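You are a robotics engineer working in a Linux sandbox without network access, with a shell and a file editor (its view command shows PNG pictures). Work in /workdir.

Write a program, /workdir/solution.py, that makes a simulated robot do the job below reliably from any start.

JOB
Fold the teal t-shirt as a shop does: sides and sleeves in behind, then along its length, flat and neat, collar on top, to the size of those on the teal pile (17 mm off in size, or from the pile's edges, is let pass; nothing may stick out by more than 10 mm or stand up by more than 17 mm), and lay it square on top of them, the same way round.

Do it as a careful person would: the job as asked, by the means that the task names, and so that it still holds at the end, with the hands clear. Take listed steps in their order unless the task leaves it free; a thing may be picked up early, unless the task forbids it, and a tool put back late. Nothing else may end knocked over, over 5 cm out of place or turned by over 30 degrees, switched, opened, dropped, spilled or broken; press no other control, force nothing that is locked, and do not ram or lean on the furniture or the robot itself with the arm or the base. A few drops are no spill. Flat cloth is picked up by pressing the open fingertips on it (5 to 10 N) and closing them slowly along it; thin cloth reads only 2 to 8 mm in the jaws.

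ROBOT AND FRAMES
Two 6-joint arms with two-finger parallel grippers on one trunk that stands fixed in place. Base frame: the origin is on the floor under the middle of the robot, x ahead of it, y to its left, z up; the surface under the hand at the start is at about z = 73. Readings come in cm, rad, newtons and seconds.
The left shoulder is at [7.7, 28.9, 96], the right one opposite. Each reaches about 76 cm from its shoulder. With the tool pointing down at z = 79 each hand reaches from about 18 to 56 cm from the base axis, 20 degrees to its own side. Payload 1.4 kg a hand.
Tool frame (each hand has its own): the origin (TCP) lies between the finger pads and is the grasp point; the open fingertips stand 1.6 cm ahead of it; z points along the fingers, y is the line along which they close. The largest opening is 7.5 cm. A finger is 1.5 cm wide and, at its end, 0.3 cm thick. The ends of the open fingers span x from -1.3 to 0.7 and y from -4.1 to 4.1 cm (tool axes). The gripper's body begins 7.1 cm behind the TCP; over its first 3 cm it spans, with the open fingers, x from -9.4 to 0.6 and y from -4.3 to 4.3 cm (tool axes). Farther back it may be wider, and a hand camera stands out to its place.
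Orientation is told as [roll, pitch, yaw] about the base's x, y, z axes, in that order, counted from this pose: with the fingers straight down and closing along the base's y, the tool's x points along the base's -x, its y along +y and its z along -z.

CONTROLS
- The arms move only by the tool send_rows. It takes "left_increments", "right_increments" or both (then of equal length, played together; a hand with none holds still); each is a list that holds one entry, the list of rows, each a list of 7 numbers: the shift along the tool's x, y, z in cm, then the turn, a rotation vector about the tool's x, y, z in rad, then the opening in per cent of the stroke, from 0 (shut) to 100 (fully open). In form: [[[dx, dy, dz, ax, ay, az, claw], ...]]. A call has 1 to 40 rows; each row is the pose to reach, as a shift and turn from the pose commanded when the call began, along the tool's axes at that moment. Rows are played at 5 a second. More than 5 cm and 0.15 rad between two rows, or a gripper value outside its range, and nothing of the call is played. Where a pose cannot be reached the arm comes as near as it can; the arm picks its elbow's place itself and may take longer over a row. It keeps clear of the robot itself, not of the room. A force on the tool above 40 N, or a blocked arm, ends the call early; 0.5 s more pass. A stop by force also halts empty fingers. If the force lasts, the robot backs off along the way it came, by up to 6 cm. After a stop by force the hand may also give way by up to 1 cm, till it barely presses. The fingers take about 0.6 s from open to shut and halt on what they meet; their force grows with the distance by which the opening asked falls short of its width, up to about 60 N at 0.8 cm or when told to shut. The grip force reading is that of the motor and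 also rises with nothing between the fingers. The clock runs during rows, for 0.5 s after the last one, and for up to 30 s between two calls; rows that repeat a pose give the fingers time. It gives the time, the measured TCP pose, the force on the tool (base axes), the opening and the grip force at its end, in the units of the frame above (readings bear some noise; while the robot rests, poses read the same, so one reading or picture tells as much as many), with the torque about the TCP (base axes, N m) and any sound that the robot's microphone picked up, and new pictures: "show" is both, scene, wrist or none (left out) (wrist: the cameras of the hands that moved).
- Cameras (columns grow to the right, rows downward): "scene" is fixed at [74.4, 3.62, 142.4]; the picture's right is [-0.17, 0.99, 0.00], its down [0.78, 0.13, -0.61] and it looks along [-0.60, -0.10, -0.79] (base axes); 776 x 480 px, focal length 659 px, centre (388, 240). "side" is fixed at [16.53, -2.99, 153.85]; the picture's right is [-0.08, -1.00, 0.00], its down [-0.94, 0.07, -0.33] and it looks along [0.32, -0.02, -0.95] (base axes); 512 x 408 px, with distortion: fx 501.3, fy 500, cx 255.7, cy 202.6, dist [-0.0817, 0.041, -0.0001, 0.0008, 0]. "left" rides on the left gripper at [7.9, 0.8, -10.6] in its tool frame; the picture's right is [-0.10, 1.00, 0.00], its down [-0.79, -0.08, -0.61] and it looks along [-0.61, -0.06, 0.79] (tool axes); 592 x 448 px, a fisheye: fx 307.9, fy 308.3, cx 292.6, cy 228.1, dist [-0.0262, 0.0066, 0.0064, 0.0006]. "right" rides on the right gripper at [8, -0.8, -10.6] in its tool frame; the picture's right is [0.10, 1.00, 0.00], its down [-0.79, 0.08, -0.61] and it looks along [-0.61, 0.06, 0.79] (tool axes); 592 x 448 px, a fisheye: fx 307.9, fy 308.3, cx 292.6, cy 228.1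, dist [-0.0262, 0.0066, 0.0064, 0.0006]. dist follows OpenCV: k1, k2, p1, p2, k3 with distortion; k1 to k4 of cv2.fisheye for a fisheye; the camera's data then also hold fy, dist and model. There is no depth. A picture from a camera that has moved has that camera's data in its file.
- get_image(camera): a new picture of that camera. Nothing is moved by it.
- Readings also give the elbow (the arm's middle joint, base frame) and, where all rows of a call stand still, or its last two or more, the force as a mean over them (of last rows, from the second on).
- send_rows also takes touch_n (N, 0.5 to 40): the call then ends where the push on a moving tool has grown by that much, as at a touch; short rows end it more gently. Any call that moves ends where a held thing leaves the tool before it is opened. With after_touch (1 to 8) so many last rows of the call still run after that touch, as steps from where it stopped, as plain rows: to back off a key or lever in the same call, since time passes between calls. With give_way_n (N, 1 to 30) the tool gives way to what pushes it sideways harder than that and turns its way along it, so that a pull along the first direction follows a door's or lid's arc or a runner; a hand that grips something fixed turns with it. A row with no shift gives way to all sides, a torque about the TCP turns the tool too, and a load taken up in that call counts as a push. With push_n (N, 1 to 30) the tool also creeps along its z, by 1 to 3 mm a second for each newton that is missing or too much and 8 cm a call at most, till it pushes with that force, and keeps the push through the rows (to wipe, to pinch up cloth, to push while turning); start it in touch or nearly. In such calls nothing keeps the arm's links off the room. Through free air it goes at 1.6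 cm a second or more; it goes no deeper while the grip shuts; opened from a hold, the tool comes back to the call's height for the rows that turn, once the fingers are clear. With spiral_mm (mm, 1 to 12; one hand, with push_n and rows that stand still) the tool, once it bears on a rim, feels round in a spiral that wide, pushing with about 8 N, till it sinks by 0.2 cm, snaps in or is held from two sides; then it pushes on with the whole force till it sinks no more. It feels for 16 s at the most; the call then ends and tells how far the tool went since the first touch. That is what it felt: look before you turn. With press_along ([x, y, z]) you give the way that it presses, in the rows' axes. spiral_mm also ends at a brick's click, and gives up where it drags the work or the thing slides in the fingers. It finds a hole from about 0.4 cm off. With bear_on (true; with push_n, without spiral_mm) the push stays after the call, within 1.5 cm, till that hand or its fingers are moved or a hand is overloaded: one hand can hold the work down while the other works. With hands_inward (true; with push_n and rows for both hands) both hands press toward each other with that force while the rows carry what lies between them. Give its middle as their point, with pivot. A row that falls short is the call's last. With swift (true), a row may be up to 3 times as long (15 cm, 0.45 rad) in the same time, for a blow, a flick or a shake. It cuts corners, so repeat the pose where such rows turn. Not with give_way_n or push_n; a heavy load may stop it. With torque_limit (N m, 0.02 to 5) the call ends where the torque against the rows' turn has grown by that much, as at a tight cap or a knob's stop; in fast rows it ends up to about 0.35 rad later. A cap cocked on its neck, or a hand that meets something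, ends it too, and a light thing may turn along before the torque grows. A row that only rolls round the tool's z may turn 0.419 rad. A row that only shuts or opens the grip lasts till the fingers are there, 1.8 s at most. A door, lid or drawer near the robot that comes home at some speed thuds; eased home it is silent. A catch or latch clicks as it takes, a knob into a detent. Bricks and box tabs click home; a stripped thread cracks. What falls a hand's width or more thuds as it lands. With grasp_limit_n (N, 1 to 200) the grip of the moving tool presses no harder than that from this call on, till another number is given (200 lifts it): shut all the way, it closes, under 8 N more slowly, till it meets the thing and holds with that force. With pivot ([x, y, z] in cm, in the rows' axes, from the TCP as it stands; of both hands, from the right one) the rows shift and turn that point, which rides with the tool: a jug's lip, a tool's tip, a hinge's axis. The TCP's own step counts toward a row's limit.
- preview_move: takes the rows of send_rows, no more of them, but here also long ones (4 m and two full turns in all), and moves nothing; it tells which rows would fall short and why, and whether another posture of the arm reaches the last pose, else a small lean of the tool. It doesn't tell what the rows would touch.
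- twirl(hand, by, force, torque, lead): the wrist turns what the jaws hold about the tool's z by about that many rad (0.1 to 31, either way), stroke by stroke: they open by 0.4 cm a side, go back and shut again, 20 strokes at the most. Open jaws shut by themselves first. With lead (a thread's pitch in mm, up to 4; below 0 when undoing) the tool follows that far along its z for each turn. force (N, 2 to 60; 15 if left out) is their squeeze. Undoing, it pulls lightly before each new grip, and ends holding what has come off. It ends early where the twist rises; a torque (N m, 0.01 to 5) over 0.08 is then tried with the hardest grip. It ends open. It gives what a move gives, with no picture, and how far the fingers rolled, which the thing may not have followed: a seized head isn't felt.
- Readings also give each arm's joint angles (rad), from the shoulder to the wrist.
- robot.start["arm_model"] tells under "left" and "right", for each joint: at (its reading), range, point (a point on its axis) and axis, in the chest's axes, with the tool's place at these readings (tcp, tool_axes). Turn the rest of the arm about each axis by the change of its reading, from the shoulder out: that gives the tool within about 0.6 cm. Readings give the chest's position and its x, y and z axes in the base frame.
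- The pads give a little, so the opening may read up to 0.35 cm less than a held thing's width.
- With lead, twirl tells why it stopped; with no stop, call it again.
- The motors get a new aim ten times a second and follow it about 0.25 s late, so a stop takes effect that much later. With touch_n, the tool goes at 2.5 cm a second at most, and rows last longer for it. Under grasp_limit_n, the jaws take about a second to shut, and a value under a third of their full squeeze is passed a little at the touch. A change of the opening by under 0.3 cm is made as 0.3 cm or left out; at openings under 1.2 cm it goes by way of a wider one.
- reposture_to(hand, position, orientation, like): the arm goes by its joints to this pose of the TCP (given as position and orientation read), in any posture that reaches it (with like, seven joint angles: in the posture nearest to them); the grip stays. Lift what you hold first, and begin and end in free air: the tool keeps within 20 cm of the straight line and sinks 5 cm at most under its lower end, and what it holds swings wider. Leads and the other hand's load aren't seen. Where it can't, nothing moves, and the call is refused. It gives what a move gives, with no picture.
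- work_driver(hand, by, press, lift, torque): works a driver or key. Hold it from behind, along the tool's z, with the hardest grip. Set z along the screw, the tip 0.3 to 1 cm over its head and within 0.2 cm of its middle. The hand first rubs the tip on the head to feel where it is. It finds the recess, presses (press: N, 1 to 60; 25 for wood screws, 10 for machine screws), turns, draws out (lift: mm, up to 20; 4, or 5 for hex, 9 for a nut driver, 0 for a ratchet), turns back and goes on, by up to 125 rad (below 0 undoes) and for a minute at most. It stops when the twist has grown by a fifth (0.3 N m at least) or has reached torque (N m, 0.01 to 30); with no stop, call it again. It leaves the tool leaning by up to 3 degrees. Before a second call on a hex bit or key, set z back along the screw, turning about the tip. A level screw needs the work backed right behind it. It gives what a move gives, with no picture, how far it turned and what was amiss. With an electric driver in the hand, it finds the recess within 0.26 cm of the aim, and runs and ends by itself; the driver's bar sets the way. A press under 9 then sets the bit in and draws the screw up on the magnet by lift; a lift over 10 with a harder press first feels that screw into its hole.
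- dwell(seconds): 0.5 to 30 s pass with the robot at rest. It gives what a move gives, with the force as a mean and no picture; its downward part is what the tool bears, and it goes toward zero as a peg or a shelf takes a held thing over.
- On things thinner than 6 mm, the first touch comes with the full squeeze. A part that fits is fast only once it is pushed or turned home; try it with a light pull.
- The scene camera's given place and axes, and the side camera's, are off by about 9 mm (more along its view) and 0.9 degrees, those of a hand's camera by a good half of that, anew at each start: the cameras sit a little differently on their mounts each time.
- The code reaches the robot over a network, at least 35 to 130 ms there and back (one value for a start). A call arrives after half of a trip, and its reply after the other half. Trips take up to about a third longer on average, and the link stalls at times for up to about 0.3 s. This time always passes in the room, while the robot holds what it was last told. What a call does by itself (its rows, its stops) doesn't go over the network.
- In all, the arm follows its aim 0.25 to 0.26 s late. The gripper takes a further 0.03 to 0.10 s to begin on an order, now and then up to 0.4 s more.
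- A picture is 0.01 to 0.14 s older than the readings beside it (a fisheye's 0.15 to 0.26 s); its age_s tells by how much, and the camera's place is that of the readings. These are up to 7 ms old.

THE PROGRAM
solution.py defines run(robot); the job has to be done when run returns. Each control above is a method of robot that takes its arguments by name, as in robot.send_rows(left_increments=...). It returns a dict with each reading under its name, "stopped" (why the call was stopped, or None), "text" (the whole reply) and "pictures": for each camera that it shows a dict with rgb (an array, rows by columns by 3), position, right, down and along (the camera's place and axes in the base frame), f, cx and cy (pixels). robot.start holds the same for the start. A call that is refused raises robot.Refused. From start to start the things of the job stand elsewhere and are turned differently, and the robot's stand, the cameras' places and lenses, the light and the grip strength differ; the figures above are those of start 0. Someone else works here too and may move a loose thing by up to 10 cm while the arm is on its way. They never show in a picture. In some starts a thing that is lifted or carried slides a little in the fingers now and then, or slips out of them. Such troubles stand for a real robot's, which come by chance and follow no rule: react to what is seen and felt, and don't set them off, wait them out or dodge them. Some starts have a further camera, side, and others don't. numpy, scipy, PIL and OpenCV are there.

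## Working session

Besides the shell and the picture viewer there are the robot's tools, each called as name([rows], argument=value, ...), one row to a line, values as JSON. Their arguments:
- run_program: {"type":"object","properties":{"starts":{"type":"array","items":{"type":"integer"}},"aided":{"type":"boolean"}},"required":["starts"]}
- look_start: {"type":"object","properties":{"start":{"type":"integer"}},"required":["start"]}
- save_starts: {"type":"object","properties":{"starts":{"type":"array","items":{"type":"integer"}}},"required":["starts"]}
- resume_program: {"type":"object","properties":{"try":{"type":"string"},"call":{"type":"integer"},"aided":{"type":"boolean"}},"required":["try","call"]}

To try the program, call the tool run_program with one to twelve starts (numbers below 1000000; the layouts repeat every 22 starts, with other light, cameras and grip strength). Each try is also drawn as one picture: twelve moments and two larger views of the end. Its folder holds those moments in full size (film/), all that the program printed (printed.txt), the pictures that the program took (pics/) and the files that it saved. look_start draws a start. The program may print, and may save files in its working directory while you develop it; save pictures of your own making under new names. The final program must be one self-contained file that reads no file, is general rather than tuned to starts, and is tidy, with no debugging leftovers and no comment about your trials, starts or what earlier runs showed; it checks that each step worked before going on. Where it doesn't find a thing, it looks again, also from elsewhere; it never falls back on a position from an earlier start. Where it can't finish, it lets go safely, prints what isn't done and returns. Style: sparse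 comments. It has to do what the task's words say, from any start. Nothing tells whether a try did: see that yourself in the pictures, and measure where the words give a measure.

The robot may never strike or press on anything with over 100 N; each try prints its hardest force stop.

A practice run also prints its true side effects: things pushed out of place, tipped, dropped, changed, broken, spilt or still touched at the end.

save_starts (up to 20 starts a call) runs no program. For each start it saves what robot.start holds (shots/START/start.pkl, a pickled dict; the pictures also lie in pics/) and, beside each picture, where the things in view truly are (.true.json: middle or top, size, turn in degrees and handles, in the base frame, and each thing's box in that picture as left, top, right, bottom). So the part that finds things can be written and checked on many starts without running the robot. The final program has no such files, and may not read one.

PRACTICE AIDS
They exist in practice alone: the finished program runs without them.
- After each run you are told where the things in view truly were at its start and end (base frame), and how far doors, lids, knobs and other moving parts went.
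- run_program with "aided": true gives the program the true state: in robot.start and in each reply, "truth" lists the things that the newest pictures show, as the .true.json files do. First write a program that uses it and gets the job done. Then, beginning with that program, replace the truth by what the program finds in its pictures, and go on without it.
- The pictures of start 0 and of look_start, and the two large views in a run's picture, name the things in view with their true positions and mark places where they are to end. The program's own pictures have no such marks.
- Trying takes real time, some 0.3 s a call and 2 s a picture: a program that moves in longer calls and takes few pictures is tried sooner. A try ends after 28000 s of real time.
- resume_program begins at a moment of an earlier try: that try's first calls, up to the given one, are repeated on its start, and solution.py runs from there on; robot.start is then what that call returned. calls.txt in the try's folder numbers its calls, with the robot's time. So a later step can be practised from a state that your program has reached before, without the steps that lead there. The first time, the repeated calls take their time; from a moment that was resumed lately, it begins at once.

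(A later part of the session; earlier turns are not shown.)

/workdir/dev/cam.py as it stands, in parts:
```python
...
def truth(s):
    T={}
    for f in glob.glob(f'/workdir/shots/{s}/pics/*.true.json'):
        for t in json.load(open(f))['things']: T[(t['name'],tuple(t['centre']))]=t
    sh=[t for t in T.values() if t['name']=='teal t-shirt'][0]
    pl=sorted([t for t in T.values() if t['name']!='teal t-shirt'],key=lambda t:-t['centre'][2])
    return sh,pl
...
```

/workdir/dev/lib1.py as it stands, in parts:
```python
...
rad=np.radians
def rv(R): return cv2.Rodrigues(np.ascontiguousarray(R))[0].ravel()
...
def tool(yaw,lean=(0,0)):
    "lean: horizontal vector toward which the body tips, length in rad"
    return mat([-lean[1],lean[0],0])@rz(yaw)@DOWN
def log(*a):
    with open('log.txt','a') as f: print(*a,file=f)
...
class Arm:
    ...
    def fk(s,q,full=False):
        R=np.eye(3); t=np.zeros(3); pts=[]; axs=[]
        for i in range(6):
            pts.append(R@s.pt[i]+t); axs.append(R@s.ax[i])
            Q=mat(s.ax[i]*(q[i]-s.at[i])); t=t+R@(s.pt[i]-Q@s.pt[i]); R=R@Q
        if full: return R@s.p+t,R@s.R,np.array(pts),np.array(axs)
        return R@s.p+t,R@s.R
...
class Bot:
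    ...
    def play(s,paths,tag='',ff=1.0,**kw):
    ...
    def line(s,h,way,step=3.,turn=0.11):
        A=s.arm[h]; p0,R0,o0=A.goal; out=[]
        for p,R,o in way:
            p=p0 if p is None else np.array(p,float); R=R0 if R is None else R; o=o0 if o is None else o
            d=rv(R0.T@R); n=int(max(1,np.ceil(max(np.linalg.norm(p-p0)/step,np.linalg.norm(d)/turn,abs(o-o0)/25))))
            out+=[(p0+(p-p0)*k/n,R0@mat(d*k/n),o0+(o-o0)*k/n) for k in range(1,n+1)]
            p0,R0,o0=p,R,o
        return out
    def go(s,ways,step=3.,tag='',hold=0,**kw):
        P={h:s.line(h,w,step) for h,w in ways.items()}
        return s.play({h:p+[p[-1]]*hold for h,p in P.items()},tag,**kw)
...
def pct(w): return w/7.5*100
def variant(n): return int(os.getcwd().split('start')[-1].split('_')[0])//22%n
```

```bash
cd /workdir; sed -n 1,200p dev/lib0.py | cut -c1-220; cat dev/cam.py; cat dev/r1.py; cat dev/m.py
```

```text
import numpy as np, cv2, time, pickle, os
from scipy.spatial.transform import Rotation as Rot
np.set_printoptions(precision=2,suppress=True,linewidth=160)
DOWN=np.diag([-1.,1,-1])
HANDS=('left','right')
def rpy(r,p,y): return Rot.from_euler('xyz',[r,p,y]).as_matrix()@DOWN
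def rv(R): return Rot.from_matrix(R).as_rotvec()
def mat(v): return Rot.from_rotvec(v).as_matrix()
def rz(a): return mat([0,0,a])
def aim(yaw,pitch=0,roll=0): return rpy(roll,-pitch,yaw)
class Bot:
    def __init__(s,robot):
        s.r=robot; s.last=robot.start
        s.cmd={h:s.pose(h) for h in HANDS}; s.open={h:min(100,s.last[h+'_width']/7.5*100) for h in HANDS}; s.n=0; s.t0=time.time()
    def pose(s,h): return np.array(s.last[h+'_position'],float),rpy(*s.last[h+'_orientation'])
    def sync(s,h): s.cmd[h]=s.pose(h)
    def play(s,paths,tag='',**kw):
        n=max(len(p) for p in paths.values())
        paths={h:list(p)+[p[-1]]*(n-len(p)) for h,p in paths.items()}
        for i in range(0,n,40):
            a={}
            for h,P in paths.items():
                p0,R0=s.cmd[h]
                a[h+'_increments']=[[[float(x) for x in (*(R0.T@(p-p0)),*rv(R0.T@R),o)] for p,R,o in P[i:i+40]]]
            k=dict(kw)
            if i+40<n: k.pop('show',None)
            s.last=r=s.r.send_rows(**a,**k); s.n+=1
            for h,P in paths.items():
                p,R,o=P[min(n,i+40)-1]; s.cmd[h]=(p,R); s.open[h]=o
            s.log(tag,paths)
            if r['stopped']:
                for h in paths: s.sync(h)
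                break
        return r
    def log(s,tag,hs):
        r=s.last
        print(f"#{s.n} {tag} t={r['t']:.1f} real={time.time()-s.t0:.0f} stop={r['stopped']}")
        for h in hs:
            p,R=s.pose(h)
            print('   ',h,p,'err',p-s.cmd[h][0],np.degrees(rv(R@s.cmd[h][1].T)).round(1),'F',r[h+'_contact_force'],'w',r[h+'_width'],'g',r[h+'_grip_force'])
        for t in r.get('truth') or []:
            if t['name']=='teal t-shirt': print('    TRUTH',{k:v for k,v in t.items() if k not in('name','box')})
    def line(s,h,way,step=3.,turn=0.12,frm=None):
        p0,R0,o0=frm or (*s.cmd[h],s.open[h]); out=[]
        for p,R,o in way:
            p=np.array(p,float); R=R0 if R is None else R; o=o0 if o is None else o
            d=rv(R0.T@R); n=int(max(1,np.ceil(max(np.linalg.norm(p-p0)/step,np.linalg.norm(d)/turn))))
            out+=[(p0+(p-p0)*k/n,R0@mat(d*k/n),o0+(o-o0)*k/n) for k in range(1,n+1)]
            p0,R0,o0=p,R,o
        return out
    def go(s,ways,step=3.,tag='',hold=1,**kw):
        P={h:s.line(h,w,step) for h,w in ways.items()}
        return s.play({h:p+[p[-1]]*hold for h,p in P.items()},tag,**kw)
    def grip(s,hs,o,n=1,tag='grip',**kw):
        return s.play({h:[(*s.cmd[h],s.open[h]+(o-s.open[h])*k/n) for k in range(1,n+1)]+[(*s.cmd[h],o)] for h in hs},tag,**kw)
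def shirt_frame(T):
    t=[t for t in T if t['name']=='teal t-shirt'][0]; oc=np.array(t['own_corners'])
    o=(oc[0]+oc[1])[:2]/2; v=(oc[1]-oc[0])[:2]; v/=np.linalg.norm(v); u=np.array([v[1],-v[0]])
    return (lambda a,b,z: np.r_[o+a*u+b*v,z]),np.arctan2(u[1],u[0])
import numpy as np, cv2, pickle, json, glob
def load(s): return pickle.load(open(f'/workdir/shots/{s}/start.pkl','rb'))
def truth(s):
    T={}
    for f in glob.glob(f'/workdir/shots/{s}/pics/*.true.json'):
        for t in json.load(open(f))['things']: T[(t['name'],tuple(t['centre']))]=t
    sh=[t for t in T.values() if t['name']=='teal t-shirt'][0]
    pl=sorted([t for t in T.values() if t['name']!='teal t-shirt'],key=lambda t:-t['centre'][2])
    return sh,pl
def project(c,P):
    P=np.asarray(P,float)-np.asarray(c['position'])
    x,y,z=P@np.asarray(c['right']),P@np.asarray(c['down']),P@np.asarray(c['along'])
    fy=c.get('fy',c['f'])
    if c.get('model')=='fisheye':
        r=np.hypot(x,y)+1e-9; t=np.arctan2(r,z); k=c['dist']; t2=t*t
        d=t*(1+t2*(k[0]+t2*(k[1]+t2*(k[2]+t2*k[3]))))/r
        a,b=x*d,y*d
    else:
        a,b=x/z,y/z
        if 'dist' in c:
            k1,k2,p1,p2,k3=c['dist']; r2=a*a+b*b; d=1+r2*(k1+r2*(k2+r2*k3))
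            a,b=a*d+2*p1*a*b+p2*(r2+2*a*a),b*d+p1*(r2+2*b*b)+2*p2*a*b
    return np.stack([c['cx']+c['f']*a,c['cy']+fy*b],-1)
def ortho(c,o,u,z,ur,vr,res=0.1):
    # rows: along u from ur[1] down to ur[0]; cols: v from vr[1] (left) to vr[0]
    u=np.asarray(u,float); v=np.array([-u[1],u[0]])
    a=np.arange(ur[1],ur[0],-res); b=np.arange(vr[1],vr[0],-res)
    A,B=np.meshgrid(a,b,indexing='ij')
    P=np.concatenate([np.asarray(o)[:2]+A[...,None]*u+B[...,None]*v,np.full(A.shape+(1,),z)],-1)
    q=project(c,P).astype(np.float32)
    return cv2.remap(c['rgb'],q[...,0],q[...,1],cv2.INTER_CUBIC)
import sys; sys.path.insert(0,'/workdir/dev')
import lib1; from lib1 import *
lib1.log=print
def restore(d,n):
    D=pickle.load(open(f'/workdir/runs/{d}/c{n:03d}.pkl','rb')); b=Bot.__new__(Bot); b.last=D['r']; b.arm={}
    for h,x in D['arms'].items():
        A=Arm.__new__(Arm); A.__dict__.update(x); b.arm[h]=A
    return b
if __name__=='__main__':
  pts,nrm=outline(HALF)
  for d,n in (('005_start57',1),('005_start57',2),('005_start57',3),('005_start79',4),('005_start123',3),('005_start145',3),('005_start35',3)):
    b=restore(d,n); o,u,v=shirt_frame(b.last['truth']); P=o+pts[:,:1]*u+pts[:,1:]*v+0.4*UP; N=nrm[:,:1]*u+nrm[:,1:]*v
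    for h in HANDS:
        b.locate(h,P,N); A=b.arm[h]; print(d,n,h,'true',A.true()[0],'raw',A.fk(A.q)[0],'mount',A.mount[:3])
import sys,cv2,glob,numpy as np
# montage: m.py cols width files...
cols,w=int(sys.argv[1]),int(sys.argv[2]); fs=sys.argv[3:]
ims=[cv2.imread(f) for f in fs]
h=max(int(w*i.shape[0]/i.shape[1]) for i in ims)
out=np.zeros((h*((len(fs)+cols-1)//cols),w*cols,3),np.uint8)
for k,(f,i) in enumerate(zip(fs,ims)):
    i=cv2.resize(i,(w,int(w*i.shape[0]/i.shape[1])),interpolation=cv2.INTER_AREA if w<i.shape[1] else cv2.INTER_CUBIC)
    cv2.putText(i,'/'.join(f.split('/')[-3:]).replace('/pics','').replace('runs/','')[:-4],(4,14),0,0.45,(0,255,255),1)
    out[k//cols*h:k//cols*h+i.shape[0],k%cols*w:k%cols*w+w]=i
cv2.imwrite('/workdir/dev/m.png',out)
```

```bash
cd /workdir; python3 - <<'E'
import sys; sys.path.insert(0,'dev')
from cam import *
import numpy as np
for s in range(22):
    t,p=truth(s)
    oc=np.array(t['own_corners']); o=(oc[0]+oc[1])/2; v=oc[1]-oc[0]
    p=sorted(p,key=lambda q:-q['centre'][2])
    print(s,o[:2].round(1),round(np.degrees(np.arctan2(-v[0],v[1])),1),[(q['centre'][:2],q['yaw']+90) for q in p][:1])
E
```

```text
0 [25.7 -2.2] -9.0 [([43.7, 36.8], -18.0)]
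1 [30.7 -3.3] -17.5 [([47.7, 38.8], 5.0)]
2 [ 27.4 -17. ] 18.1 [([35.9, 41.8], 0.0)]
3 [ 25.  -16.9] 21.3 [([32.0, 32.0], 8.0)]
4 [20.8 14. ] -12.0 [([40.1, 60.3], 18.0)]
5 [28.6  4.7] 1.7 [([46.9, 44.9], -29.0)]
6 [27.6  3.4] -6.0 [([46.9, 41.3], 12.0)]
7 [32.  2.] 1.9 [([48.6, 40.3], 18.0)]
8 [ 24.5 -15.6] 0.5 [([38.9, 30.3], 7.0)]
9 [24.2 10.4] 0.9 [([30.8, 44.9], 5.0)]
10 [19.6 13.3] -10.0 [([40.6, 59.8], 2.0)]
11 [28.4 -4.8] 5.5 [([53.2, 46.5], 15.0)]
12 [30.2 11. ] -4.3 [([50.8, 46.6], 19.0)]
13 [23.5 -2.1] 6.9 [([44.0, 42.0], 27.0)]
14 [ 28.  -15.4] 15.5 [([46.2, 39.7], -7.0)]
15 [20.3 -5. ] -3.4 [([49.0, 42.5], 9.0)]
16 [21.3 -5.5] 2.4 [([34.5, 35.8], 0.0)]
17 [23.4  7.3] 9.5 [([41.5, 55.5], -21.0)]
18 [20.   8.2] -7.4 [([43.5, 47.5], -29.0)]
19 [20.5  1. ] -10.9 [([34.0, 49.2], 31.0)]
20 [28.7 -4.6] 6.5 [([37.5, 42.2], 19.0)]
21 [28.1 -5.5] 3.8 [([45.2, 46.9], -21.0)]
```

```bash
cd /workdir; cat > dev/e4.py <<'E'
def rows_for(b,h,poses):
    A=b.arm[h]; p0,R0=A.fk(A.cmd); p0=p0-R0@TIP
    return [[[float(x) for x in (*(R0.T@(p-R@TIP-p0)),*rv(R0.T@R),40.)] for p,R in poses]]
def run(robot):
    b=Bot(robot); k=variant(6); log('variant',k)
    if k==0:
        for x0 in (19,22,25,28):
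          for fl,roll in((0,0),(10,0),(20,0),(10,15),(10,30)):
            Rh=lambda r: tool(0,(rad(fl),-rad(r)))
            L=[(np.array([x0+34,26,78.]),tool(0,(-rad(25),0))),(np.array([x0+34,26,73.1]),tool(0,(-rad(25),0))),(np.array([x0+34,9,88.]),tool(0,(-rad(30),0))),(np.array([x0+34,-7,75.]),tool(0,(-rad(35),rad(20))))]
            Rr=[(np.array([x0+2,16,78.]),Rh(roll)),(np.array([x0+2,16,73.1]),Rh(roll)),(np.array([x0+2,9,80.]),Rh(roll)),(np.array([x0+2,2,74.5]),Rh(30))]
            try:
                r=robot.preview_move(left_increments=rows_for(b,'left',L),right_increments=rows_for(b,'right',Rr))
                log(x0,fl,roll,r['text'],'|',[k for k in r])
            except robot.Refused as e: log(x0,fl,roll,'refused',e)
        return
    h='right'; A=b.arm[h]; D=[]
    poses={1:[((36,-22),0,0,0),((30,-18),15,0,0),((30,-18),25,0,0)],2:[((52,-26),0,0,0),((54,-26),-20,0,0),((56,-26),-35,0,0)],
           3:[((38,-22),0,20,0),((38,-22),0,-20,0),((38,-22),0,-35,0)],4:[((38,-22),0,0,60),((38,-22),-20,0,0),((38,-22),-40,0,0)],5:[((30,-18),5,0,0),((30,-18),10,0,0),((36,-22),-10,0,0)]}[k]
    for xy,lx,ly,yaw in poses:
        R=tool(rad(yaw),(rad(lx),rad(ly))); at=lambda z: np.r_[xy,z]
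        b.go({h:[(at(79),R,pct(2.5)),(at(76),R,None)]},tag=f'above {xy} {lx} {ly} {yaw}',hold=1,show='both')
        for z in (75,74.2,73.8,73.4,73,72.5,72,71.2,70.4):
            P=b.line(h,[(at(z),None,None)],0.5); r=b.play({h:P+[P[-1]]*2},f'z {z}')
            D.append(dict(q=A.q.copy(),cmd=A.cmd.copy(),r={k:v for k,v in r.items() if k!='pictures'},z=z,pose=(xy,lx,ly,yaw)))
            if r['stopped'] or r[h+'_contact_force'][2]>20: break
        b.go({h:[(at(79),None,None)]},tag='up')
    pickle.dump(D,open('D.pkl','wb'))
E
cat dev/lib1.py dev/e4.py > solution.py
```

```text
(no output)
```

run_program(starts=[9,31,53,75,97,119], aided=true)

```text
start 9: the program ran to its end; ended at 2 s after 20 calls; force stops 0; side effects: none; picture: runs/006_start9/film.png
truly, at the start (base frame, cm): teal t-shirt middle [47.3, 10.7, 73.2], its own corners (two of the hem, then the upper outer ends) [[24.4, -6.3, 73.2], [23.9, 27.0, 73.2], [58.4, 36.1, 73.3], [59.2, -14.3, 73.3]], the middle of its top edge [67.6, 11.0, 73.2], 100% lying open; folded teal t-shirt middle [30.8, 44.9, 76.1], turned -85.0 degrees; folded teal t-shirt middle [32.2, 44.5, 74.0], turned -88.0 degrees
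truly, at the end (base frame, cm): teal t-shirt middle [47.3, 10.7, 73.2], its own corners (two of the hem, then the upper outer ends) [[24.4, -6.3, 73.2], [23.9, 27.0, 73.2], [58.4, 36.1, 73.3], [59.2, -14.3, 73.3]], the middle of its top edge [67.6, 11.0, 73.2], 100% lying open; folded teal t-shirt middle [30.8, 44.9, 76.1], turned -85.0 degrees; folded teal t-shirt middle [32.2, 44.5, 74.0], turned -88.0 degrees

start 31: the program ran to its end; ended at 43 s after 33 calls; force stops 0; side effects: none; picture: runs/006_start31/film.png
truly, at the start (base frame, cm): teal t-shirt middle [47.3, 10.7, 73.2], its own corners (two of the hem, then the upper outer ends) [[24.4, -6.3, 73.2], [23.9, 27.0, 73.2], [58.4, 36.1, 73.3], [59.2, -14.3, 73.3]], the middle of its top edge [67.6, 11.0, 73.2], 100% lying open; folded teal t-shirt middle [30.8, 44.9, 76.1], turned -85.0 degrees; folded teal t-shirt middle [32.2, 44.5, 74.0], turned -88.0 degrees
truly, at the end (base frame, cm): teal t-shirt middle [47.3, 10.7, 73.2], its own corners (two of the hem, then the upper outer ends) [[24.4, -6.3, 73.2], [23.9, 27.0, 73.2], [58.4, 36.1, 73.3], [59.2, -14.3, 73.3]], the middle of its top edge [67.6, 11.0, 73.2], 100% lying open; folded teal t-shirt middle [30.8, 44.9, 76.1], turned -85.0 degrees; folded teal t-shirt middle [32.2, 44.5, 74.0], turned -88.0 degrees

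start 53: the program ran to its end; ended at 45 s after 33 calls; force stops 0; side effects: none; picture: runs/006_start53/film.png
truly, at the start (base frame, cm): teal t-shirt middle [47.3, 10.7, 73.2], its own corners (two of the hem, then the upper outer ends) [[24.4, -6.3, 73.2], [23.9, 27.0, 73.2], [58.4, 36.1, 73.3], [59.2, -14.3, 73.3]], the middle of its top edge [67.6, 11.0, 73.2], 100% lying open; folded teal t-shirt middle [30.8, 44.9, 76.1], turned -85.0 degrees; folded teal t-shirt middle [32.2, 44.5, 74.0], turned -88.0 degrees
truly, at the end (base frame, cm): teal t-shirt middle [47.3, 10.7, 73.2], its own corners (two of the hem, then the upper outer ends) [[24.4, -6.3, 73.2], [23.9, 27.0, 73.2], [58.4, 36.1, 73.3], [59.2, -14.3, 73.3]], the middle of its top edge [67.6, 11.0, 73.2], 100% lying open; folded teal t-shirt middle [30.8, 44.9, 76.1], turned -85.0 degrees; folded teal t-shirt middle [32.2, 44.5, 74.0], turned -88.0 degrees

start 75: the program ran to its end; ended at 42 s after 32 calls; force stops 0; side effects: none; picture: runs/006_start75/film.png
truly, at the start (base frame, cm): teal t-shirt middle [47.3, 10.7, 73.2], its own corners (two of the hem, then the upper outer ends) [[24.4, -6.3, 73.2], [23.9, 27.0, 73.2], [58.4, 36.1, 73.3], [59.2, -14.3, 73.3]], the middle of its top edge [67.6, 11.0, 73.2], 100% lying open; folded teal t-shirt middle [30.8, 44.9, 76.1], turned -85.0 degrees; folded teal t-shirt middle [32.2, 44.5, 74.0], turned -88.0 degrees
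truly, at the end (base frame, cm): teal t-shirt middle [47.3, 10.7, 73.2], its own corners (two of the hem, then the upper outer ends) [[24.4, -6.3, 73.2], [23.9, 27.0, 73.2], [58.4, 36.1, 73.3], [59.2, -14.3, 73.3]], the middle of its top edge [67.6, 11.0, 73.2], 100% lying open; folded teal t-shirt middle [30.8, 44.9, 76.1], turned -85.0 degrees; folded teal t-shirt middle [32.2, 44.5, 74.0], turned -88.0 degrees

start 97: the program ran to its end; ended at 39 s after 27 calls; force stops 0; side effects: none; picture: runs/006_start97/film.png
truly, at the start (base frame, cm): teal t-shirt middle [47.3, 10.7, 73.2], its own corners (two of the hem, then the upper outer ends) [[24.4, -6.3, 73.2], [23.9, 27.0, 73.2], [58.4, 36.1, 73.3], [59.2, -14.3, 73.3]], the middle of its top edge [67.6, 11.0, 73.2], 100% lying open; folded teal t-shirt middle [30.8, 44.9, 76.1], turned -85.0 degrees; folded teal t-shirt middle [32.2, 44.5, 74.0], turned -88.0 degrees
truly, at the end (base frame, cm): teal t-shirt middle [47.3, 10.7, 73.2], its own corners (two of the hem, then the upper outer ends) [[24.4, -6.3, 73.2], [23.9, 27.0, 73.2], [58.4, 36.1, 73.3], [59.2, -14.3, 73.3]], the middle of its top edge [67.6, 11.0, 73.2], 100% lying open; folded teal t-shirt middle [30.8, 44.9, 76.1], turned -85.0 degrees; folded teal t-shirt middle [32.2, 44.5, 74.0], turned -88.0 degrees

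start 119: the program ran to its end; ended at 40 s after 31 calls; force stops 0; side effects: none; picture: runs/006_start119/film.png
truly, at the start (base frame, cm): teal t-shirt middle [47.3, 10.7, 73.2], its own corners (two of the hem, then the upper outer ends) [[24.4, -6.3, 73.2], [23.9, 27.0, 73.2], [58.4, 36.1, 73.3], [59.2, -14.3, 73.3]], the middle of its top edge [67.6, 11.0, 73.2], 100% lying open; folded teal t-shirt middle [30.8, 44.9, 76.1], turned -85.0 degrees; folded teal t-shirt middle [32.2, 44.5, 74.0], turned -88.0 degrees
truly, at the end (base frame, cm): teal t-shirt middle [47.3, 10.7, 73.2], its own corners (two of the hem, then the upper outer ends) [[24.4, -6.3, 73.2], [23.9, 27.0, 73.2], [58.4, 36.1, 73.3], [59.2, -14.3, 73.3]], the middle of its top edge [67.6, 11.0, 73.2], 100% lying open; folded teal t-shirt middle [30.8, 44.9, 76.1], turned -85.0 degrees; folded teal t-shirt middle [32.2, 44.5, 74.0], turned -88.0 degrees
```

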